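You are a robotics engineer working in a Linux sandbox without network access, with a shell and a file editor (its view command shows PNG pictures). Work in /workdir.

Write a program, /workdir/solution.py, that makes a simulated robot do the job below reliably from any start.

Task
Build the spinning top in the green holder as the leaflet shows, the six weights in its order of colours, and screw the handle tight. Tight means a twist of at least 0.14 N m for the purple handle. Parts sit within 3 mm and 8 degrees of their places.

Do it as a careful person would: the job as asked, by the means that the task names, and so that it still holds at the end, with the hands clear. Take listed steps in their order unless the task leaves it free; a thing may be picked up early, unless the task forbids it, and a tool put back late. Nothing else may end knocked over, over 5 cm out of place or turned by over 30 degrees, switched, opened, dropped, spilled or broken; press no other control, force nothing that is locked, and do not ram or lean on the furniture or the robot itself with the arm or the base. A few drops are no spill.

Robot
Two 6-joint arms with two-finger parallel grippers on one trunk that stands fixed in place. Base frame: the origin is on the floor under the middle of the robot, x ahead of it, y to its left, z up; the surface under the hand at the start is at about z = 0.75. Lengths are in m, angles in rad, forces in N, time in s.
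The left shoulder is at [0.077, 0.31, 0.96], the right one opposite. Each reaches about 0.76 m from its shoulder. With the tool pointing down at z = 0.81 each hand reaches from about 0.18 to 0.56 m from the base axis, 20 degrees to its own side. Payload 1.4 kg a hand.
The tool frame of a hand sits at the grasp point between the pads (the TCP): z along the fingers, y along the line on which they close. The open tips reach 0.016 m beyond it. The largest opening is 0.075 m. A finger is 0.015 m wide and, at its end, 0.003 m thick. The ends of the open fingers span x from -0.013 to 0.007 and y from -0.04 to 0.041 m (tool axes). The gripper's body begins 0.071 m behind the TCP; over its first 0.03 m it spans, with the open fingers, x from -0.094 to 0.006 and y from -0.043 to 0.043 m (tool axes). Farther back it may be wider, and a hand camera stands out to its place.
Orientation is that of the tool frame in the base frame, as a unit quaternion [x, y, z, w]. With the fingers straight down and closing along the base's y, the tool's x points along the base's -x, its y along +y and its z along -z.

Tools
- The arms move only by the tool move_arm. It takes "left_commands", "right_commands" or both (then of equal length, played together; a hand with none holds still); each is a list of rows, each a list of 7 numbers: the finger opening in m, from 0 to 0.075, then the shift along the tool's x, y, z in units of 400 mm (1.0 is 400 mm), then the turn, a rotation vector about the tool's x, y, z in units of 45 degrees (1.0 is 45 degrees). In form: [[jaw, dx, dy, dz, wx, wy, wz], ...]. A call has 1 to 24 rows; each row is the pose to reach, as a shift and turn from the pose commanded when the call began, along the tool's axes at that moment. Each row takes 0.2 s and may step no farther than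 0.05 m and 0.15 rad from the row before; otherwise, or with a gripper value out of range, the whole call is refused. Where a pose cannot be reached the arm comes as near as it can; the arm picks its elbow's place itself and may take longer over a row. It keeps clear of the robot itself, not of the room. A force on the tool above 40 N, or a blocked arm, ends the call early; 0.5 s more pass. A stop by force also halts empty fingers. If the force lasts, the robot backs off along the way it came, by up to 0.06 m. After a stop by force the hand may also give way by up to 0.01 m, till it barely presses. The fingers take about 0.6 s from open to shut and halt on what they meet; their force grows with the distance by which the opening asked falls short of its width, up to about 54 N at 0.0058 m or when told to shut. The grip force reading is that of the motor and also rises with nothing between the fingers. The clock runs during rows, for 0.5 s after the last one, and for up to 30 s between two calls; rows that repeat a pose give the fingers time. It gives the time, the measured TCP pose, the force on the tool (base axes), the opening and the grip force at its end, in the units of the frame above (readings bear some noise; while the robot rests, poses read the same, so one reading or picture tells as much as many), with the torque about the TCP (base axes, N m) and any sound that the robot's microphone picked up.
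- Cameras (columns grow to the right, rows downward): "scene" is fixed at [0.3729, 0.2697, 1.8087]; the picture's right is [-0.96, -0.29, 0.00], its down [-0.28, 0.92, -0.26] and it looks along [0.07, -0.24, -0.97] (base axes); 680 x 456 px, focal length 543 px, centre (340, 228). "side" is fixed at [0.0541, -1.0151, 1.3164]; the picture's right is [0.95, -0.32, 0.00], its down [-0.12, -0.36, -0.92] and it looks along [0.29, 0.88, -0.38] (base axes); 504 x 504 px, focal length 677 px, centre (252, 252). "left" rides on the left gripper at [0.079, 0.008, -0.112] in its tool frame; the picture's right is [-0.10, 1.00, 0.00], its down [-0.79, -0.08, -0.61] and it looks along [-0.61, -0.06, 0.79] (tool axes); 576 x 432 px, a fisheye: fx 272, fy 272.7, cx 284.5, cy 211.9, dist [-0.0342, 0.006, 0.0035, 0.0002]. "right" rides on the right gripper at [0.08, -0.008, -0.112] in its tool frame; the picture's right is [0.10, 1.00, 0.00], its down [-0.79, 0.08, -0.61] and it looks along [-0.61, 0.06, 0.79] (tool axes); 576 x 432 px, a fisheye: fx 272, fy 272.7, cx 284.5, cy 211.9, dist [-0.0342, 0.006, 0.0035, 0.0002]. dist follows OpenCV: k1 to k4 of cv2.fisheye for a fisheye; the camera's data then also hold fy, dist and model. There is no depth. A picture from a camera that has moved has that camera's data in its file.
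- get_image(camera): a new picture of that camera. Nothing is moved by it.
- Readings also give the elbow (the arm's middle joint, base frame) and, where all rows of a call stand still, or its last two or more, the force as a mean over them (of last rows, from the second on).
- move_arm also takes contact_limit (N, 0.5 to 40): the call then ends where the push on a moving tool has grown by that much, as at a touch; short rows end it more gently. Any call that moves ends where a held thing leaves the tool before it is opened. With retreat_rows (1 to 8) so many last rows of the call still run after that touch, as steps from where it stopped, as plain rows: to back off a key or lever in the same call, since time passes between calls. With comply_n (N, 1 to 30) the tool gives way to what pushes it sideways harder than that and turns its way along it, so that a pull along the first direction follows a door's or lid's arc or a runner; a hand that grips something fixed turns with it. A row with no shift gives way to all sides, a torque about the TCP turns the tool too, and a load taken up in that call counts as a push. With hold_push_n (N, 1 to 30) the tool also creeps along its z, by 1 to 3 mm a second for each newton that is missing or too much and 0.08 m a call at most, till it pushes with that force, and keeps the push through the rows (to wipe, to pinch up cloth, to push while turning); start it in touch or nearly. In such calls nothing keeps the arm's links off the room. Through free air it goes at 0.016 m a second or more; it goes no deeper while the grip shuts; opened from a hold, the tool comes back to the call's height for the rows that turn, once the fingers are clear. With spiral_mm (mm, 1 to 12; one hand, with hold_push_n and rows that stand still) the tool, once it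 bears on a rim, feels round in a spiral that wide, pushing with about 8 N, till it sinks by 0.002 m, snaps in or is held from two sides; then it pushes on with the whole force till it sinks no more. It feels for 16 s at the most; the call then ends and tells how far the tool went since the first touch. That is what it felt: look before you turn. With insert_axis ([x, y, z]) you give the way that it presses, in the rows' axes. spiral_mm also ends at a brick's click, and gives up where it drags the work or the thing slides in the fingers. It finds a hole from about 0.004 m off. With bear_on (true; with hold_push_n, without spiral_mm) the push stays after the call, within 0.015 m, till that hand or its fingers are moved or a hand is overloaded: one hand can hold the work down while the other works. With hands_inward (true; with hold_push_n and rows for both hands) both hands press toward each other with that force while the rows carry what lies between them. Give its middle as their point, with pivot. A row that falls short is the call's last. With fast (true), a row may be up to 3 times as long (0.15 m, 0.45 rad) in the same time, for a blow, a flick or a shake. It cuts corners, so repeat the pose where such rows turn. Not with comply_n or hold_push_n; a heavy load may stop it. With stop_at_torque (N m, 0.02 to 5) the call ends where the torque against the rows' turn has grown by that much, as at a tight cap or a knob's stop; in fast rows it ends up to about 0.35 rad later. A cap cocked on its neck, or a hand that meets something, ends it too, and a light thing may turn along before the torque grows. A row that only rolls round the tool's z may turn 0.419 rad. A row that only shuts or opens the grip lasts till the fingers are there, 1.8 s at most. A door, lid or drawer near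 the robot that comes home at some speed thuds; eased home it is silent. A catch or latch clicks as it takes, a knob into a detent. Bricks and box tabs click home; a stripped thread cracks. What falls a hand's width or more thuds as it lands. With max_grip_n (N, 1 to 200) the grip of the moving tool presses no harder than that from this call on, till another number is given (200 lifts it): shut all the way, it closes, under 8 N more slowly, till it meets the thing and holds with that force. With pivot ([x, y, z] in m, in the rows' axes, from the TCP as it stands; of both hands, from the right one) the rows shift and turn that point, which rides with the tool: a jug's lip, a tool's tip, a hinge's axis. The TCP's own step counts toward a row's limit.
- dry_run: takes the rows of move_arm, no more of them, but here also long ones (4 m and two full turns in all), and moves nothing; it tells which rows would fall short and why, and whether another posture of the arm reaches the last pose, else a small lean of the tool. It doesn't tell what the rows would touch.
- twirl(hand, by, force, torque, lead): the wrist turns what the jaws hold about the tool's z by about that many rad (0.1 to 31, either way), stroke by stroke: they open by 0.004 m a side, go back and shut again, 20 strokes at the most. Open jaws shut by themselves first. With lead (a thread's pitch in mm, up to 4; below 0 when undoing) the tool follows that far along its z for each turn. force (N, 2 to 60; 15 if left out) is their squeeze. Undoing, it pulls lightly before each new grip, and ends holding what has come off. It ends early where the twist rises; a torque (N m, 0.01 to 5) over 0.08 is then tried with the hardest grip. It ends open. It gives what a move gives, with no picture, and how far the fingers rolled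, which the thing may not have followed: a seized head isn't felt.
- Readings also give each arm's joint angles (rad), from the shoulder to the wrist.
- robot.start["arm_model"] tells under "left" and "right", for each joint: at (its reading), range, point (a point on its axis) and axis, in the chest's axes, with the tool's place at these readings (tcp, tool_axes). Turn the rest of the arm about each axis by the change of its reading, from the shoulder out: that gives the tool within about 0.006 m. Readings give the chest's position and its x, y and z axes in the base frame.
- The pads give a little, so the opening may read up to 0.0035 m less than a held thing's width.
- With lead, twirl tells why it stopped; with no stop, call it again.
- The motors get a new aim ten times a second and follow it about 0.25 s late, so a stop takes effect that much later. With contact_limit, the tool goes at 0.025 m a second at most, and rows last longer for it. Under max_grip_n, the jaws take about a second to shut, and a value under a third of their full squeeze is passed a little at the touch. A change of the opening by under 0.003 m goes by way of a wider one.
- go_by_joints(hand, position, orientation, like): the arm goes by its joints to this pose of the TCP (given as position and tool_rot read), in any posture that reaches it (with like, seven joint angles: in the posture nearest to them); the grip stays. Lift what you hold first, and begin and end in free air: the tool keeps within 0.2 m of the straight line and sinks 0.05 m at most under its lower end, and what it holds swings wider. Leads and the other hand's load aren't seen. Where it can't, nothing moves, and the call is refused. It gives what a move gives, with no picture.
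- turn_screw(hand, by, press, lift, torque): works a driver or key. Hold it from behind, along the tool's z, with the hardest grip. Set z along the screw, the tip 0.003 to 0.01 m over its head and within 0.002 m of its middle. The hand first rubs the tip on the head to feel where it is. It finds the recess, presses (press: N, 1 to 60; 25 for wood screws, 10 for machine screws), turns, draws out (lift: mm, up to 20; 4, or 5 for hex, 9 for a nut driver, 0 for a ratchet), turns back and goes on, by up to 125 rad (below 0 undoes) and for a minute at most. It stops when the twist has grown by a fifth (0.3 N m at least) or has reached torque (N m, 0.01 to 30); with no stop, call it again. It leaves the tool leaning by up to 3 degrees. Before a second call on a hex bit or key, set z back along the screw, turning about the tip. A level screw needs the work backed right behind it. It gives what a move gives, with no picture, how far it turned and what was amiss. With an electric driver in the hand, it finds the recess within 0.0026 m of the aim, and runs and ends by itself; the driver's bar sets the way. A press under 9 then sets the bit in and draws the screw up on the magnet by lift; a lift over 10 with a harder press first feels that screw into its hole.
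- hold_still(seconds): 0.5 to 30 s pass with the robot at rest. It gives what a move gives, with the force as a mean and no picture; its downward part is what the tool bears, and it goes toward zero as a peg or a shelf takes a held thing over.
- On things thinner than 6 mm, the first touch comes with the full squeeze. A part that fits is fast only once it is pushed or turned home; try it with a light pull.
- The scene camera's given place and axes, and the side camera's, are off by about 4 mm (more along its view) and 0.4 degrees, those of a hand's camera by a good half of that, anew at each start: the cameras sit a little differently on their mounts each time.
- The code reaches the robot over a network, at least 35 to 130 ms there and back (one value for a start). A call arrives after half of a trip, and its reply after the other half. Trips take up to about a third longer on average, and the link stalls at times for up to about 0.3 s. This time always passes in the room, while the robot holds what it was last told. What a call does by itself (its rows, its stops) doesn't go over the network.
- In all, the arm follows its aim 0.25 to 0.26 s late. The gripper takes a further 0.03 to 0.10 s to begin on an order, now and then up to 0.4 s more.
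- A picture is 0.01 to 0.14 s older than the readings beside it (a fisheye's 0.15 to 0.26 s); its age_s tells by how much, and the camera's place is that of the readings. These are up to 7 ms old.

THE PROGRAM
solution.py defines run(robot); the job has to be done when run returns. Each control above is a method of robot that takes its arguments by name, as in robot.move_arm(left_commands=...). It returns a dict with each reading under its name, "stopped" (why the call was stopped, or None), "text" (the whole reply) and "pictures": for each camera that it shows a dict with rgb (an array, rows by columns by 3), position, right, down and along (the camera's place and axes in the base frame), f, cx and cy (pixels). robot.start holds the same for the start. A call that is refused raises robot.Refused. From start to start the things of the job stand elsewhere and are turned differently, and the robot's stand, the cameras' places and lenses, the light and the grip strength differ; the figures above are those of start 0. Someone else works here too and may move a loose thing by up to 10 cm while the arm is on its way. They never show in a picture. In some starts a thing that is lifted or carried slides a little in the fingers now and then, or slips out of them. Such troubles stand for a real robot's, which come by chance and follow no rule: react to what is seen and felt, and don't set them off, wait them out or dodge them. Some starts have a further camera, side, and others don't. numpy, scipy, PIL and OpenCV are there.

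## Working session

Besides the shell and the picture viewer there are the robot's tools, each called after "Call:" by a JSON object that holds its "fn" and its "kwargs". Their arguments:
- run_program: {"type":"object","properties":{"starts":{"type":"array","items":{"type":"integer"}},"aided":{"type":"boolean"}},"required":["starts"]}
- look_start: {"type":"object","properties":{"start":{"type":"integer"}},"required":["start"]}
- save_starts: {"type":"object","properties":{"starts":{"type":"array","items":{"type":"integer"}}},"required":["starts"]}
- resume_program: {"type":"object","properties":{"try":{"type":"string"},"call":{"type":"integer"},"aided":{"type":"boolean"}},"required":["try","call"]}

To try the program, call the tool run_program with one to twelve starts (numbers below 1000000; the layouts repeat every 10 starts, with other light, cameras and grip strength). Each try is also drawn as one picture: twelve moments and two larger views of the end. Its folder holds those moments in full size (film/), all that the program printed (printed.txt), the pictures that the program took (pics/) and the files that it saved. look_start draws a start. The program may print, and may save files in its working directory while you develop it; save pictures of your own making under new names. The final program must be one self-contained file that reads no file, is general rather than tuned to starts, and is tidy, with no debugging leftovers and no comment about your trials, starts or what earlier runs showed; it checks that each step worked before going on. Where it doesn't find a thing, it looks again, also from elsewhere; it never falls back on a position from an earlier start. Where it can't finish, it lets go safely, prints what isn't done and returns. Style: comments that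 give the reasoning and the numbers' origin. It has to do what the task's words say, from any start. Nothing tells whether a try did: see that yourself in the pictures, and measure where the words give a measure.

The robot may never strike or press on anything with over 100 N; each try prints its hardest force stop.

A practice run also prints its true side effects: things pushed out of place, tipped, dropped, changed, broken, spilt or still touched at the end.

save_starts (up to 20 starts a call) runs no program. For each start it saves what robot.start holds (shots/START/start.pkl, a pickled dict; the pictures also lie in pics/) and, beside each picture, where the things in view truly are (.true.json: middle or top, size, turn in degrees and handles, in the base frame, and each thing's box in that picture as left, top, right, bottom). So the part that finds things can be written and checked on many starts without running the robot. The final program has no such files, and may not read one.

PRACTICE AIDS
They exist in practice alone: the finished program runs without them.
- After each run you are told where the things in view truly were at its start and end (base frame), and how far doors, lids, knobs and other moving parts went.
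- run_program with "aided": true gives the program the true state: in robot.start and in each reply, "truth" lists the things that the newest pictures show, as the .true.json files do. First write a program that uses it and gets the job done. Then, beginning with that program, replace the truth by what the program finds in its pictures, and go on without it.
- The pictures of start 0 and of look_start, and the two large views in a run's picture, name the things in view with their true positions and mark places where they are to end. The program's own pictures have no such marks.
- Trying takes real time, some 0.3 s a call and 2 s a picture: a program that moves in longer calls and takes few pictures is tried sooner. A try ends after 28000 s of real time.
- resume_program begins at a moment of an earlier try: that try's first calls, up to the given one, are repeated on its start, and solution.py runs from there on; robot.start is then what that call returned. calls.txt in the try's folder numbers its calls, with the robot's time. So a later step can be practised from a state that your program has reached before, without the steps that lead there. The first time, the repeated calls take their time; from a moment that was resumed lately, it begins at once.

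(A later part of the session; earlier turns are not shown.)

```bash
cd /workdir && cat src/p10_geometry.py src/p50_arm.py
```

```text
from functools import cache, cached_property
from types import SimpleNamespace

import cv2
import numpy as np
from numpy.linalg import inv
from scipy import ndimage
from scipy.spatial.transform import Rotation

MM = 1e-3
DEG = np.pi / 180
TABLE = 0.75  # The table top defines the level z = 0.75 of the frame that the program works in.
UP = np.array([0.0, 0.0, 1.0])


# ---------------------------------------------------------------- geometry

def rotv(vector):
    return cv2.Rodrigues(np.asarray(vector, float))[0]


def logr(R):
    return Rotation.from_matrix(R).as_rotvec()


def unit(v):
    return v / (np.linalg.norm(v, axis=-1, keepdims=True) + 1e-12)


def wrap(angle, period=2 * np.pi):
    return (angle + period / 2) % period - period / 2


def heading(angle):
    return np.stack([np.cos(angle), np.sin(angle), 0 * angle], -1)


def pose(R=None, p=None):
    T = np.eye(4)
    if R is not None:
        T[:3, :3] = R
    if p is not None:
        T[:3, 3] = p
    return T


def apply(T, points):
    return np.asarray(points, float) @ T[:3, :3].T + T[:3, 3]


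def shifted(T, shift):
    return pose(T[:3, :3], T[:3, 3] + shift)


def nudged(T, x):
    """T shifted by x[:3] and turned about its own origin by x[3:], both in the outer axes."""
    return pose(rotv(x[3:]) @ T[:3, :3], T[:3, 3] + x[:3])


def gap(A, B):
    """The nudge that takes B to A."""
    return np.r_[A[:3, 3] - B[:3, 3], logr(A[:3, :3] @ B[:3, :3].T)]


def upright(position, yaw=0.0):
    return pose(rotv(yaw * UP), position)


def yaw_of(T):
    return np.arctan2(T[1, 0] - T[0, 1], T[0, 0] + T[1, 1])


def tilt_of(T):
    return np.arccos(np.clip(T[2, 2], -1, 1))


def tool_axes(yaw, lean=0.0):
    """Fingers down and closing level, then swung out by `lean` toward the heading `yaw`."""
    return rotv(yaw * UP) @ rotv([0, -lean, 0]) @ np.diag([-1.0, 1.0, -1.0])


class Chain:
    """An arm's kinematics as read, and a model of how the true arm differs from the readings.

    The 22 numbers of `flaw` are: six joint offsets, the give of the four loaded joints under
    gravity, a nudge of the arm's foot and a nudge of the camera on its mount.
    """

    USED = [0, 1, 3, 4, 5, 6]  # The third of the seven listed joints has no range.
    SPREAD = np.r_[np.array([0.7, 0.7, 0.7, 4, 3, 4]) * DEG,  # "2 to 6 degrees", mostly in the wrist
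                   np.array([0.05, 0.1, 0.4, 0.7]) * DEG,     # per N m
                   [25 * MM] * 3, [0.3 * DEG, 1.0 * DEG, 0.2 * DEG],
                   [2.5 * MM] * 3, [0.25 * DEG] * 3]          # "a good half" of 4 mm and 0.4 degrees

    def __init__(self, model, chest_position, chest_axes):
        chest = np.array(chest_axes, float).T
        self.at = np.array(model["at"])[self.USED]
        self.range = np.array(model["range"])[self.USED]
        self.point = np.array(model["point"])[self.USED] @ chest.T + chest_position
        self.axis = unit(np.array(model["axis"])[self.USED] @ chest.T)
        axes = Rotation.from_matrix(chest @ np.array(model["tool_axes"]).T).as_matrix()
        self.tool = pose(axes, chest @ model["tcp"] + chest_position)
        self.flaw = np.zeros(22)
        # Whatever the single flaws are, together they leave the TCP only some millimetres off.
        slope = self.true_pose(self.at, self.tool)[1][:3]
        self.prior = np.diag(self.SPREAD ** -2.0) + slope.T @ slope / (10 * MM) ** 2

    def forward(self, q):
        """The tool's pose, and a point on each joint's axis and its direction."""
        R, t = np.eye(3), np.zeros(3)
        points, axes = np.empty((6, 3)), np.empty((6, 3))
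        for i in range(6):
            points[i], axes[i] = R @ self.point[i] + t, R @ self.axis[i]
            R = R @ rotv(self.axis[i] * (q[i] - self.at[i]))
            t = points[i] - R @ self.point[i]
        return pose(R, t) @ self.tool, points, axes

    @staticmethod
    def jacobian(place, points, axes):
        arm = place - points
        a, b = [1, 2, 0], [2, 0, 1]
        return np.vstack([(axes[:, a] * arm[:, b] - axes[:, b] * arm[:, a]).T, axes.T])

    @staticmethod
    def gravity(T, points, axes):
        """Gravity's torque on joints 2 to 5. The masses (kg) are guesses: the fitted give scales them."""
        middles = np.array([(points[1] + points[2]) / 2, (points[2] + points[3]) / 2, points[4],
                            apply(T, [-0.044, 0, -0.1])])
        weights = 9.8 * np.triu(np.tile([1.4, 1.0, 0.8, 0.9], (4, 1)))
        lever = weights @ middles - weights.sum(1)[:, None] * points[1:5]
        return lever[:, 0] * axes[1:5, 1] - lever[:, 1] * axes[1:5, 0]

    def true_pose(self, q, read=None, mount=None):
        """Where the tool (or, with its mount, the camera) truly is, and the slope of that by the flaws."""
        T, points, axes = self.forward(q)
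        load = self.gravity(T, points, axes)
        bent, points, axes = self.forward(q + self.flaw[:6] + np.r_[0, self.flaw[6:10] * load, 0])
        if read is not None:  # The pose is read more finely than the joint angles.
            bent = bent @ inv(T) @ read
        R = rotv(self.flaw[13:16])
        foot = pose(R, self.point[0] - R @ self.point[0] + self.flaw[10:13])
        true = foot @ bent
        slope = np.zeros((6, 22))
        if mount is not None:
            slope[:3, 16:19] = slope[3:, 19:22] = true[:3, :3]
            true = true @ nudged(mount, self.flaw[16:])
        slope[:, :6] = self.jacobian(true[:3, 3], apply(foot, points), axes @ R.T)
        slope[:, 6:10] = slope[:, 1:5] * load
        slope[:3, 10:13] = np.eye(3)
        slope[:, 13:16] = self.jacobian(true[:3, 3], self.point[:1], np.eye(3))
        return true, slope

    def solve(self, goal, q):
        """Joint readings at which the tool truly has the pose `goal`, or None if there are none."""
        R = rotv(self.flaw[13:16])
        goal = inv(pose(R, self.point[0] - R @ self.point[0] + self.flaw[10:13])) @ goal
        # Both the read and the true angle must stay in range; at 0.24 rad the elbow is straight.
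        low = self.range[:, 0] + np.maximum(self.flaw[:6], 0) + 0.03
        high = self.range[:, 1] + np.minimum(self.flaw[:6], 0) - 0.03
        low[2] = 0.45
        q = np.clip(q + self.flaw[:6], low, high)
        for _ in range(40):
            T, points, axes = self.forward(q)
            miss = np.r_[goal[:3, 3] - T[:3, 3], 0.2 * cv2.Rodrigues(goal[:3, :3] @ T[:3, :3].T)[0].ravel()]
            if miss @ miss < (0.05 * MM) ** 2:
                return q - self.flaw[:6] - np.r_[0, self.flaw[6:10] * self.gravity(T, points, axes), 0]
            J = self.jacobian(T[:3, 3], points, axes)
            J[3:] *= 0.2
            step = np.linalg.solve(J.T @ J + (1e-6 + 0.05 * miss @ miss) * np.eye(6), J.T @ miss)
            before, q = q, np.clip(q + step * min(1, 0.5 / np.abs(step).max()), low, high)
            if np.abs(q - before).max() < 2e-5:
                break
        return None


# ---------------------------------------------------------------- moving an arm

OPEN = 75 * MM


class Trouble(Exception):
    """A step has not worked as it should."""


def paced(way, step, turn):
    """Poses along way(0..1), a row apart, that start and end gently and never step farther than given."""
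    shares = np.linspace(0, 1, 21)
    poses = [way(share) for share in shares]
    gaps = np.array([gap(b, a) for a, b in zip(poses, poses[1:])])
    rows = np.r_[0, np.cumsum(np.maximum(np.linalg.norm(gaps[:, :3], axis=1) / step,
                                         np.linalg.norm(gaps[:, 3:], axis=1) / turn) + 1e-6)]
    count = int(rows[-1] + 3)
    speed = np.minimum(np.minimum(np.arange(count), np.arange(count)[::-1]) + 1, 3)
    return [way(share) for share in np.interp(np.cumsum(speed) / speed.sum() * rows[-1], rows, shares)]


class Arm:
    """Moves one arm to true poses of its tool, although commands and readings are off from these."""

    def __init__(self, robot, side):
        start = robot.start
        self.robot, self.side, self.sign = robot, side, 1 if side == "left" else -1
        self.chain = Chain(start["arm_model"][side], start["chest position"], start["chest axes"])
        self.note(start)
        self.aim, self.jaw = self.read.copy(), OPEN  # What it has last been told.
        self.mount = None                            # The camera's given pose in the tool frame.
        self.extra = np.zeros(6)                     # What the last picture showed beyond the modelled flaws.
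        self.resting = True
        self.held, self.hold = None, None            # The thing in the fingers and its pose in the tool frame.

    def note(self, reply):
        reading = {key[len(self.side) + 1:]: value for key, value in reply.items() if key.startswith(self.side + "_")}
        self.read = pose(Rotation.from_quat(reading["tool_rot"]).as_matrix(), reading["position"])
        self.q = np.array(reading["joint angles"])[Chain.USED]
        self.force, self.torque = np.array(reading["force"]), np.array(reading["wrist_torque"])
        self.width, self.squeeze = reading["width"], reading["finger_force"]

    @property
    def tool(self):
        return nudged(self.chain.true_pose(self.q, self.read)[0], self.extra)

    def azimuth(self, point):
        return np.arctan2(*(point - self.chain.point[0])[1::-1])

    def posture(self, goal):
        """Joint readings, with the elbow up, for a true pose of the tool; None if it is out of reach."""
        return self.chain.solve(goal, np.array([-self.sign * self.azimuth(goal[:3, 3]), 0.6, 1.4, 0.8, np.pi / 2, 0]))

    def play(self, aims, **options):
        """Commands the poses, one to a row; returns why the robot stopped early, or None."""
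        for first in range(0, len(aims), 24):
            part = aims[first:first + 24]
            steps = [inv(self.aim) @ aim for aim in part]
            rows = [np.r_[self.jaw, step[:3, 3] / 0.4, logr(step[:3, :3]) / (45 * DEG)].tolist() for step in steps]
            reply = self.robot.move_arm(**{self.side + "_commands": rows}, **options)
            self.note(reply)
            self.resting = False
            if reply["stopped"] or "out of reach" in reply["text"]:
                self.aim = self.read.copy()  # The command now lies where the tool has got to.
                return reply["stopped"] or "the arm fell short of a pose"
            self.aim = part[-1]
        return None

    def drive(self, aims):
        stopped = self.play(aims)
        if stopped:
            raise Trouble(stopped)

    def rest(self):
        """Lets swinging die down: a picture is up to 0.26 s old, and the force reads true only at rest."""
        if not self.resting:
            reply = self.robot.hold_still(seconds=0.5)
            self.note(reply)
            if reply["stopped"]:
                self.aim = self.read.copy()
                raise Trouble(reply["stopped"])
            self.resting = True

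    def grips(self):
        """Whether the fingers stand at the held thing's width; the pads give by up to 3.5 mm."""
        return self.held is not None and -4 * MM < self.width - HANDLING[self.held.shape].width < 1.5 * MM

    def set_jaw(self, opening, **options):
        self.jaw = float(np.clip(opening, 0, OPEN))
        self.play([self.aim] * 2, **options)

    def travel(self, postures):
        """Goes through the postures by the joints, which keeps every pose on the way within reach."""
        lag, aims = gap(self.aim, self.chain.forward(self.q)[0]), []
        for a, b in zip([self.q] + postures, postures):
            aims += paced(lambda share: nudged(self.chain.forward(a + share * (b - a))[0], lag), 40 * MM, 0.13)
        self.extra = np.zeros(6)
        self.drive(aims + aims[-1:])

    def aim_for(self, goal):
        """The command that takes the tool to a true pose not far from where it is."""
        here, there = self.chain.solve(self.tool, self.q), self.chain.solve(goal, self.q)
        if here is None or there is None:
            return nudged(self.aim, gap(goal, self.tool))
        return nudged(self.aim, gap(self.chain.forward(there)[0], self.chain.forward(here)[0]))

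    def ease(self, aim, step=15 * MM):
        start, way = self.aim, gap(aim, self.aim)
        self.drive(paced(lambda share: nudged(start, share * way), step, 0.1))

    def glide(self, goal, step=15 * MM):
        """Goes straight to a true pose."""
        self.ease(self.aim_for(goal), step)

    def shift(self, way, step=15 * MM):
        self.glide(shifted(self.tool, way), step)

    def settle(self, goal, tolerance, point=np.zeros(3)):
        """Edges on till a point of the tool is where the goal has it.

        Every move ends some 0.5 mm off at random, so ever less of what is left gets corrected.
        """
        for gain in (0.7, 0.6, 0.5, 0.4, 0.4):
            turn = gap(goal, self.tool)[3:]
            turn *= np.linalg.norm(turn) > 0.6 * DEG
            miss = apply(goal, point) - apply(self.tool, point)
            dbg("   settle", miss / MM, gap(goal, self.tool)[3:] / DEG, level=2)  #DBG
            if np.linalg.norm(miss * [1, 1, 0.5]) < tolerance and not turn.any():
                return
            miss *= max(gain, 1 - 0.7 * MM / np.linalg.norm(miss))
            self.ease(nudged(self.aim, np.r_[miss - np.cross(turn, self.tool[:3, :3] @ point), turn]))

    def look(self, survey):
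        """A picture from the hand's camera, with its true pose."""
        before = None
        for last in (False, False, True):
            self.rest()
            camera = Camera(self.robot.get_image(camera=self.side)["pictures"][self.side])
            if self.mount is None:
                self.mount = inv(self.read) @ camera.T
            free, loaded = (Shot(camera, self.chain, self.q, camera.T @ inv(self.mount), touching) for touching in (False, True))
            camera.known = survey.add(free)
            if camera.known:
                break
            # The arm may have twitched just then. If a second picture shows the same, it has not.
            grey = camera.rgb.mean(2)[:camera.h // 2]
            if last or (before is not None and np.hypot(*cv2.phaseCorrelate(before, grey)[0]) < 1.5):
                camera.known = survey.add(loaded) or survey.add(free, pioneer=True)
                break
            before, self.resting = grey, False
        camera.mount, camera.jaw = nudged(self.mount, self.chain.flaw[16:]), self.width
        self.extra = gap(camera.T @ inv(camera.mount), self.chain.true_pose(self.q, self.read)[0])
        dbg("   look", self.side, camera.known, self.extra[:3] / MM, self.extra[3:] / DEG, self.force, level=2 if np.linalg.norm(self.extra[:3]) < 2.5 * MM else 1)  #DBG
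        return camera
```

```bash
cd /workdir && cat src/p30_shapes.py src/p40_finding.py
```

```text
# ---------------------------------------------------------------- the parts' shapes

def girth(points, six):
    """The radius of the circle, or of the hexagon with a corner on x, that passes through each point."""
    x, y = np.abs(points[:, 0]), np.abs(points[:, 1])
    return np.maximum(x + y / np.sqrt(3), y * 2 / np.sqrt(3)) if six else np.hypot(x, y)


class Piece:
    """A round or six-sided tube, given by its outer and inner (height, radius) profiles in mm."""

    def __init__(self, outer, inner=None, six=(False, False), centre=(0, 0, 0), rims=None):
        self.walls = [(np.array(p, float) * MM, s) for p, s in zip((outer, inner), six) if p is not None]
        self.centre = np.array(centre, float) * MM
        self.rims = rims  # The heights (mm) at which the profiles have sharp edges; None for all.
        self.fixed = self.fixed_edges()

    def contains(self, points, grow=0.0):
        outer = self.walls[0][0]
        p = points - self.centre
        found = ((p[..., 2] > outer[0, 0] - grow) & (p[..., 2] < outer[-1, 0] + grow)
                 & (p[..., 0] ** 2 + p[..., 1] ** 2 < (outer[:, 1].max() + grow) ** 2))
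        p = p[found]
        inside = np.ones(len(p), bool)
        for (profile, six), side in zip(self.walls, (1, -1)):
            inside &= side * (np.interp(p[:, 2], *profile.T) - girth(p, six)) > -grow
        found[found] = inside
        return found

    @staticmethod
    def line(a, b):
        n = max(1, int(np.linalg.norm(b - a) / (1.5 * MM)))
        return np.c_[a + (np.arange(n)[:, None] + 0.5) / n * (b - a), np.tile(unit(b - a), (n, 1))]

    def fixed_edges(self):
        edges = [np.zeros((0, 6))]
        for inner, (profile, six) in enumerate(self.walls):
            corners = heading(np.arange(7) * 60 * DEG)[:, None] * profile[:, 1:] + profile[:, :1] * UP
            for i, (z, r) in enumerate(profile):
                if six and i and not inner:
                    edges += [self.line(*corners[k, i - 1:i + 1]) for k in range(6)]
                if r < 2.5 * MM or not (self.rims is None or np.isclose(z / MM, self.rims).any()):
                    continue
                if six:
                    edges += [self.line(*corners[k:k + 2, i]) for k in range(6)]
                else:
                    a = np.linspace(0, 2 * np.pi, 12 * int(np.sqrt(r / MM) + 0.7), endpoint=False)
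                    edges.append(np.c_[r * heading(a) + z * UP, heading(a + np.pi / 2)])
        return np.vstack(edges)

    def edges(self, eye):
        """Rows of a point and a direction on its sharp edges and on its outline as seen from `eye`."""
        edges, eye = [self.fixed], eye - self.centre
        profile, six = self.walls[0]
        for (z0, r0), (z1, r1) in zip(profile, [] if six else profile[1:]):
            cosine = (r0 + (r1 - r0) / (z1 - z0) * (eye[2] - z0)) / np.hypot(*eye[:2])
            for side in (1, -1) if abs(cosine) < 0.9 else ():
                out = heading(np.arctan2(eye[1], eye[0]) + side * np.arccos(cosine))
                edges.append(self.line(r0 * out + z0 * UP, r1 * out + z1 * UP))
        return np.vstack(edges) + np.r_[self.centre, 0, 0, 0]


class Shape:
    """A part, standing as it does in the top, with its origin in the middle of its foot."""

    def __init__(self, pieces, six_fold=False, stands=True, lies=None, usual=0.6):
        self.pieces, self.six_fold = pieces, six_fold
        self.usual = usual  # The share of its edges that a picture of it in the fingers usually shows.
        self.height, self.radius = np.vstack([piece.walls[0][0] for piece in pieces]).max(0)
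        self.middle = self.height / 2 * UP
        self.reach = np.hypot(self.radius, self.height / 2)
        self.skin = np.vstack([piece.edges(np.array([1.0, 0, 0]))[::3, :3] for piece in pieces])
        # Points well inside the main piece: in any picture they fall on the part's own colour.
        profile = pieces[0].walls[0][0]
        z = np.linspace(profile[0, 0], profile[-1, 0], 52)[6:-6]
        self.body = 0.6 * np.interp(z, *profile.T)[:, None] * heading(2.4 * np.arange(40)) + z[:, None] * UP
        self.centre = np.average(z, weights=np.interp(z, *profile.T) ** 2) * UP
        # The ways in which it rests, with its centre over the origin. `lies` gives the two
        # (height, radius) points in mm that touch the table when it is on its side.
        self.rests = [np.eye(4)] if stands else []
        if lies is not None:
            (z0, r0), (z1, r1) = np.array(lies) * MM
            R = rotv([np.arctan2(z1 - z0, r1 - r0), 0, 0])
            self.rests.append(pose(R, np.r_[-(R @ self.centre)[:2], -(R @ [0, -r0, z0])[2]]))

    def hides(self, points, eye, grow):
        """Whether it lies between each point and the eye, all in its own frame."""
        hidden = np.zeros(len(points), bool)
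        toward = unit(eye - points)
        nearest = np.clip(((self.middle - points) * toward).sum(1), 0, np.linalg.norm(eye - points, axis=1))
        near = np.linalg.norm(points + nearest[:, None] * toward - self.middle, axis=1) < self.reach + 3 * MM
        if near.any():
            steps = np.arange(0.8 * MM, 2 * self.reach, 1.2 * MM + max(grow, 0))
            far = np.maximum(nearest[near, None] - self.reach, 0) + steps
            along = points[near, None] + far[..., None] * toward[near, None]
            hidden[near] = np.any([piece.contains(along, grow).any(1) for piece in self.pieces], 0)
        return hidden

    def edges(self, eye):
        edges = np.vstack([piece.edges(eye) for piece in self.pieces])
        return edges[~self.hides(edges[:, :3], eye, -0.1 * MM)]

    def distance(self, points):
        """Roughly how far each point is from its outside; below zero if within."""
        least = np.full(len(points), np.inf)
        for piece in self.pieces:
            (profile, six), p = piece.walls[0], points - piece.centre
            across = girth(p, six) - np.interp(p[:, 2], *profile.T)
            along = np.maximum(profile[0, 0] - p[:, 2], p[:, 2] - profile[-1, 0])
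            least = np.minimum(least, np.maximum(across * (0.87 if six else 1), along))
        return least


# The parts' measures in mm, taken from hand-camera pictures from many sides. Radii of six-sided
# walls go to the corners.
CUPS = 40.3 * heading(-np.arange(6) * 60 * DEG)  # clockwise, seen from above
HOLDER = Shape([Piece([(6, 29.3), (52, 29.3)], [(22, 9.8), (52, 21.4)], six=(False, True), rims=[6, 52]),
                Piece([(0, 46.1), (6, 46.1)])], six_fold=True)
CONE = Shape([Piece([(0, 2.6), (98.7, 40.7)], [(20, 0), (86, 27), (87, 33), (98.7, 37.6)], (True, True), rims=[98.7]),
              Piece([(60, 3.5), (155.5, 3.5)], rims=[155.5])], six_fold=True, stands=False, lies=[(0, 2.3), (98.7, 35.3)])
RING = Shape([Piece([(0, 27), (15.2, 33.5)], [(0, 8.3), (3.6, 8.3), (3.7, 13), (10, 17), (15.1, 27)], six=(True, False),
                    rims=[3.6, 3.7, 15.2])], six_fold=True, usual=0.4)
ROTOR = Shape([Piece([(6, 57.2), (9, 57.2)]), Piece([(9, 12), (33, 12)], [(10, 4.3), (33, 4.3)], rims=[9, 33])]
              + [Piece([(9, 14.6), (17, 14.6)], [(9, 12.4), (17, 12.4)], centre=cup) for cup in CUPS],
              six_fold=True, usual=0.45)
WEIGHT = Shape([Piece([(0.4, 10.9), (21.6, 10.9)])], lies=[(0, 11), (22, 11)])
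COVER = Shape([Piece([(0, 54.2), (3, 54.2)], rims=[3]),
               Piece([(3, 12), (16, 12)], [(4, 4.4), (16, 4.4)], rims=[3, 16])], usual=0.5)
HANDLE = Shape([Piece([(0, 13.1), (13.5, 13.1), (20, 7.6), (42, 7.6), (45, 8.6), (52.5, 8.6), (56, 4)], rims=[0, 13.5, 52.5])],
               lies=[(13.5, 13.1), (52.5, 8.6)])


class Thing:
    """One part of the job. T is its pose as last seen, or None while it isn't found."""

    def __init__(self, name, shape, colour):
        self.name, self.shape, self.colour = name, shape, colour
        self.T = None
        self.built_in = False

    @property
    def centre(self):
        return apply(self.T, self.shape.centre)


# ---------------------------------------------------------------- finding and measuring the parts

# Scores: a part that is there gets 0.4 to 0.8, a place where it is not gets less than 0.2.
SURE, LIKELY = 0.45, 0.27


def in_sight(camera, points, others):
    """Which points the picture shows, with neither the fingers nor one of the other things before them."""
    shown = camera.covers(camera.project(points), 4) & ~camera.behind_fingers(points)
    for other in others:
        if other.T is not None and shown.any():
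            back = inv(other.T)
            shown[shown] = ~other.shape.hides(apply(back, points[shown]), apply(back, camera.T[:3, 3]), 0.7 * MM)
    return shown


def outline(shape, T, camera, others):
    """The edge points that a picture should show of a part: positions, pixels, normals and pixel slopes."""
    edges = shape.edges(apply(inv(T), camera.T[:3, 3]))
    edges = edges[in_sight(camera, apply(T, edges[:, :3]), others)]
    points = apply(T, edges[:, :3])
    uv, slopes = camera.slopes(points)
    along = unit(np.einsum("nij,nj->ni", slopes, edges[:, 3:] @ T[:3, :3].T))
    return points, uv, np.c_[-along[:, 1], along[:, 0]], slopes


def likeness(thing, T, cameras, others, shifts=np.zeros((1, 3))):
    """How well the pictures agree with the thing at T plus each shift: the shares of edges and of colour."""
    edges, colour, counts = np.zeros(len(shifts)), np.zeros(len(shifts)), np.array([10.0, 2.0])
    shifts = shifts.astype(np.float32)
    for camera in cameras:
        _, uv, normal, slopes = outline(thing.shape, T, camera, others)
        every = slice(None, None, 1 + len(uv) // 300)
        uv, (nx, ny), slopes = uv[every], normal[every].T, slopes[every]
        at = (shifts @ slopes.reshape(-1, 3).T).reshape(len(shifts), -1, 2) + uv
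        edges += sample(camera.grain, at).reshape(len(shifts), -1) @ np.c_[nx * nx - ny * ny, 2 * nx * ny].ravel()
        body = apply(T, thing.shape.body)
        inner, slopes = camera.slopes(body[in_sight(camera, body, others)])
        at = (shifts @ slopes.reshape(-1, 3).T).reshape(len(shifts), -1, 2) + inner
        colour += sample(camera.colours[thing.colour], at).sum(1)
        counts += len(uv), len(inner)
    return edges / counts[0], colour / counts[1]


def score(thing, T, cameras, others, shifts=np.zeros((1, 3))):
    edges, colour = likeness(thing, T, cameras, others, shifts)
    return np.maximum(edges, 0) * np.minimum(colour / 0.7, 1)


def search(thing, poses, cameras, others, span, step, axes=np.eye(3)[:2]):
    """The best of the poses, each tried on a grid of shifts along two axes, and its score."""
    steps = np.arange(-round(span / step), round(span / step) + 1) * step
    shifts = np.dstack(np.meshgrid(steps, steps)).reshape(-1, 2) @ axes
    scores = np.array([score(thing, T, cameras, others, shifts) for T in poses])
    which, shift = np.unravel_index(scores.argmax(), scores.shape)
    return shifted(poses[which], shifts[shift]), scores.max()


def fit(members, cameras, others, spread, prior=None, reaches=(3, 2, 1.5, 1.5)):
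    """Fits a rigid group of (shape, pose) to the pictures' edges; returns the first member's pose.

    `spread` is the covariance of a nudge of that pose about `prior`, before the pictures are seen.
    """
    T = members[0][1]
    prior = T if prior is None else prior
    offsets = [(shape, inv(T) @ own) for shape, own in members]
    stiffness = np.linalg.inv(spread)
    for reach in reaches:
        H, g = stiffness.copy(), stiffness @ gap(prior, T)
        group = [SimpleNamespace(shape=shape, T=T @ offset) for shape, offset in offsets]
        for camera in cameras:
            for member in group:
                before = list(others) + [other for other in group if other is not member]
                points, uv, normal, slopes = outline(member.shape, member.T, camera, before)
                miss, trust = nearest_edges(camera, uv, normal, reach)
                across = np.einsum("ni,nij->nj", normal, slopes)
                A = np.c_[across, np.cross(points - T[:3, 3], across)]
                # Neighbouring points err together, so each counts as if it were 1 px off.
                weight = trust / (1 + (miss / (0.45 * reach)) ** 2)
                H, g = H + A.T @ (A * weight[:, None]), g + A.T @ (weight * miss)
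        T = nudged(T, np.linalg.solve(H, g))
    return T


def spread_about(T, pivot, shift, turn, axes=np.eye(3)):
    """The covariance of a nudge of T that shifts (mm) along the axes and turns (degrees) about a pivot."""
    shift, turn = np.multiply(shift, MM), np.multiply(turn, DEG)
    modes = np.block([[axes * shift, np.cross(axes.T, T[:3, 3] - pivot).T * turn], [np.zeros((3, 3)), axes * turn]])
    return modes @ modes.T + 1e-12 * np.eye(6)


def nearest_edges(camera, uv, normal, reach):
    """How far along each normal (px) the picture has an edge, and how clear that edge is (0 to 1)."""
    steps = np.arange(-reach - 1, reach + 1.01, 0.5)
    line = uv[:, None] + steps[:, None] * normal[:, None]
    side = np.c_[normal[:, 1], -normal[:, 0]][:, None]
    profile = sum(sample(camera.contrast, line + k * side) for k in (-1, 0, 1)) / 3
    rise = np.linalg.norm(profile[:, 2:] - profile[:, :-2], axis=2)
    peaks = rise[:, 1:-1] * ((rise[:, 1:-1] >= rise[:, 2:]) & (rise[:, 1:-1] > rise[:, :-2]))
    n, i = np.arange(len(uv)), (peaks * np.exp(-(steps[2:-2] / reach) ** 2)).argmax(1)
    miss = steps[2:-2][i] + 0.5 * np.clip(summit(rise[n, i], rise[n, i + 1], rise[n, i + 2]), -1, 1)
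    return miss, np.clip(peaks[n, i] / 3 - 0.4, 0, 1)


def turned_about(T, point, angle):
    return upright(point, angle) @ pose(p=-point) @ T


def best_views(cameras, point, count):
    """The pictures that show a point largest, with those from well above it first."""
    near = point + 12 * MM * np.vstack([np.eye(3), -np.eye(3)])
    shown = [camera for camera in cameras if in_sight(camera, near, []).mean() > 0.6]
    return sorted(shown, key=lambda camera: -detail(camera, point) * unit(camera.T[:3, 3] - point)[2])[:count]


def detail(camera, point):
    """Pixels to a metre at that point."""
    return camera.f[0] / np.linalg.norm(point - camera.T[:3, 3])


def measure_on_table(thing, T, cameras, others, span, turn):
    """Refines the pose of a thing that rests within `span` and `turn` of T; returns it and its score."""
    shape, centre = thing.shape, apply(T, thing.shape.centre)
    pixel = 1 / np.median([detail(camera, centre) for camera in cameras])
    turns = shape.six_fold or tilt_of(T) > 0.1
    step = min(15 * DEG, 3 * pixel / (0.7 * shape.reach))
    count = round(turn / step) if turns else 0
    poses = [turned_about(T, centre, k * step) for k in range(-count, count + 1)]
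    T, _ = search(thing, poses, cameras, others, span, 1.2 * pixel)
    T = fit([(shape, T)], cameras, others, spread_about(T, centre, [3, 3, 0], [0, 0, 5 * turns]))
    return T, score(thing, T, cameras, others)[0]


def candidates(thing, cameras):
    """Places on the table where several pictures agree that the thing may be, best first.

    Things drawn on the leaflet or lying in trays are off the level, so the pictures disagree on them.
    Pale parts hardly differ from the table in colour and are found by their outline.
    """
    shape, step = thing.shape, 2 * MM
    (z, radius), six = shape.pieces[0].walls[0][0][-1], shape.pieces[0].walls[0][1]
    pale = thing.colour == "pale"
    grid = level_grid(TABLE + (z if pale else 25 * MM if shape in (CONE, HOLDER) else 10 * MM), step)
    votes, voters = 0.0, 0.3
    for camera in cameras:
        uv = camera.project(grid)
        coarse = in_sight(camera, grid[1::3, 1::3].reshape(-1, 3), []).reshape(grid[1::3, 1::3].shape[:2])
        shown = cv2.resize(cv2.erode(coarse.astype(np.float32), None), grid.shape[1::-1])
        shown *= np.clip(unit(camera.T[:3, 3] - grid)[..., 2] - 0.25, 0, 0.4).astype(np.float32) / 0.4
        seen = edge_directions(sample(camera.contrast, uv)) if pale else sample(camera.colours[thing.colour], uv)[..., None]
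        votes, voters = votes + seen * shown[..., None], voters + shown[..., None]
    votes = votes / voters
    if pale:
        half, maps = round(radius / step) + 3, []
        around = np.arange(360) * DEG
        for yaw in np.arange(0, 60, 6) * DEG if six else [0]:
            off = wrap(around - yaw, 60 * DEG) * six
            ring = np.round(half + heading(around) * (radius * (0.866 if six else 1) / np.cos(off) / step)[:, None]).astype(int)
            kernel = np.zeros((2 * half + 1, 2 * half + 1, 2), np.float32)
            np.add.at(kernel, (ring[:, 1], ring[:, 0]), heading(2 * (around - off))[:, :2] / 360)
            maps.append(sum(cv2.filter2D(votes[..., k], -1, kernel[..., k]) for k in (0, 1)))
        votes = cv2.GaussianBlur(np.max(maps, 0), (0, 0), 0.6)
    else:
        votes = cv2.GaussianBlur(votes[..., 0] ** 2, (0, 0), 0.45 * shape.radius / step)
    peaks = (votes == cv2.dilate(votes, np.ones((11, 11)))) & (votes > 0.1)
    return (grid[peaks] * [1, 1, 0] + TABLE * UP)[np.argsort(-votes[peaks])[:6]]


def find(thing, cameras, others):
    """Looks for a thing all over the table; returns its pose and score, or None and 0."""
    found = [(None, 0.0)]
    for place in candidates(thing, cameras):
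        taken = [other for other in others if other.T is not None and other.colour != "pale"
                 and other.shape.distance(apply(inv(other.T), place[None] + 8 * MM * UP))[0] < 3 * MM]
        views = best_views(cameras, place + 10 * MM * UP, 4)
        if taken or not views:
            continue
        for rest in thing.shape.rests:
            turn = 180 * DEG if tilt_of(rest) > 0.1 else 30 * DEG
            span = 7 * MM + 0.2 * thing.shape.reach * (thing.colour != "pale")
            found.append(measure_on_table(thing, shifted(rest, place), views, others, span, turn))
        if max(quality for _, quality in found) > SURE:
            break
    return max(found, key=lambda pair: pair[1])


def measure_in_fingers(thing, T, tool, camera, others):
    """The pose and score of a held thing that was last at T. It may have slid down and swung between the pads.

    Blur makes a small part look smaller, and so farther off. That is why it is taken to have kept its
    distance and its swing, unless a slip explains the picture clearly better.
    """
    pad, across = apply(tool, PAD), tool[:3, 1]
    axes = np.c_[np.cross(across, UP), across, UP]

    def refined(poses, shift, turn):
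        guess, _ = search(thing, poses, [camera], others, 3 * MM, 0.6 * MM, axes.T[1:])
        guess = fit([(thing.shape, guess)], [camera], others, spread_about(guess, pad, shift, turn, axes), reaches=(3, 3, 2, 1.5, 1.5))
        return guess, score(thing, guess, [camera], others)[0]

    def slipped(drops, swings):
        return [shifted(pose(rotv(swing * DEG * across), pad) @ shifted(T, -pad), -drop * MM * UP) for drop in drops for swing in swings]

    best, quality = refined(slipped(range(-6, 25, 6), [0]), [0.12, 1, 1], [0.3, 0.15, 1.5])
    if quality < 0.8 * thing.shape.usual:
        swings = range(-88, 89, 4) if thing.shape is CONE else range(-36, 37, 6)
        other, better = refined(slipped(range(-6, 25, 6), swings), [0.5, 1, 1], [1, 2, 2])
        if better > 1.15 * quality:
            return other, better
    return best, quality


def measure_at_seat(thing, seat, entry, cameras, others):
    """The pose and score of a thing that should be at its seat, but may be caught tilted or up to `entry` above it."""
    shape, centre = thing.shape, apply(seat, thing.shape.centre)

    def refined(T, shift, turn):
        T = fit([(shape, T)], cameras, others, spread_about(T, apply(T, shape.centre), shift, turn), reaches=(4, 3, 2, 1.5))
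        return T, score(thing, T, cameras, others)[0]

    best, quality = refined(search(thing, [seat], cameras, others, 1.5 * MM, 0.5 * MM, np.outer([1, 0], cameras[0].T[:3, 0]))[0],
                            [0.4, 0.4, 0.4], [0.4, 0.4, 3])
    most = min(36 * DEG, 12 * MM / shape.radius)
    tilts = [np.zeros(3)] + [share * most * heading(turn * DEG) for share in (1 / 3, 2 / 3, 1) for turn in range(0, 360, 30)]
    poses = [shifted(pose(rotv(tilt), centre) @ shifted(seat, -centre), (0.5 * shape.radius * np.linalg.norm(tilt)) * UP) for tilt in tilts]
    poses += [shifted(seat, rise * UP) for rise in np.arange(3 * MM, entry + 2 * MM, 1.5 * MM)]
    other, better = refined(search(thing, poses, cameras, others, 4 * MM, 0.8 * MM)[0], 0.5, 1.5)
    return (other, better) if better > 1.2 * quality else (best, quality)


def colour_rings(camera):
    """Each ring of six coloured dots round a purple one that the picture shows, as colours in clockwise order.

    That is how the leaflet draws the top from above. From any side, opposite dots lie opposite,
    and each dot is the sum of its two neighbours.
    """
    masks = {colour: camera.colours[colour].astype(np.uint8) for colour in ("purple", "blue", "yellow", "red")}
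    masks["blue"] *= 1 - cv2.dilate(masks["purple"], np.ones((5, 5)))  # Purple blurs into green by way of blue.
    spots = {colour: cv2.connectedComponentsWithStats(mask)[2:] for colour, mask in masks.items()}
    spots = {colour: centres[1:][(stats[1:, 4] >= 4) & (stats[1:, 4] < 900)] for colour, (stats, centres) in spots.items()}
    middles = spots.pop("purple")
    names, dots = np.repeat(list(spots), [len(each) for each in spots.values()]), np.vstack(list(spots.values()))
    for middle in middles if len(dots) >= 6 else ():
        six = np.argsort(np.linalg.norm(dots - middle, axis=1))[:6]
        six = six[np.argsort(np.arctan2(*(dots[six] - middle).T[::-1]))]
        ring = dots[six] - middle
        flaw = np.linalg.norm(np.roll(ring, 1, 0) + np.roll(ring, -1, 0) - ring, axis=1).max()
        green = sample(camera.colours["green"], middle + (ring + np.roll(ring, 1, 0)) / 3).mean()
        if flaw < 0.3 * np.linalg.norm(ring, axis=1).min() and green > 0.5 and sorted(names[six]) == sorted(list(spots) * 2):
            yield min(tuple(np.roll(names[six], k).tolist()) for k in range(6))
```

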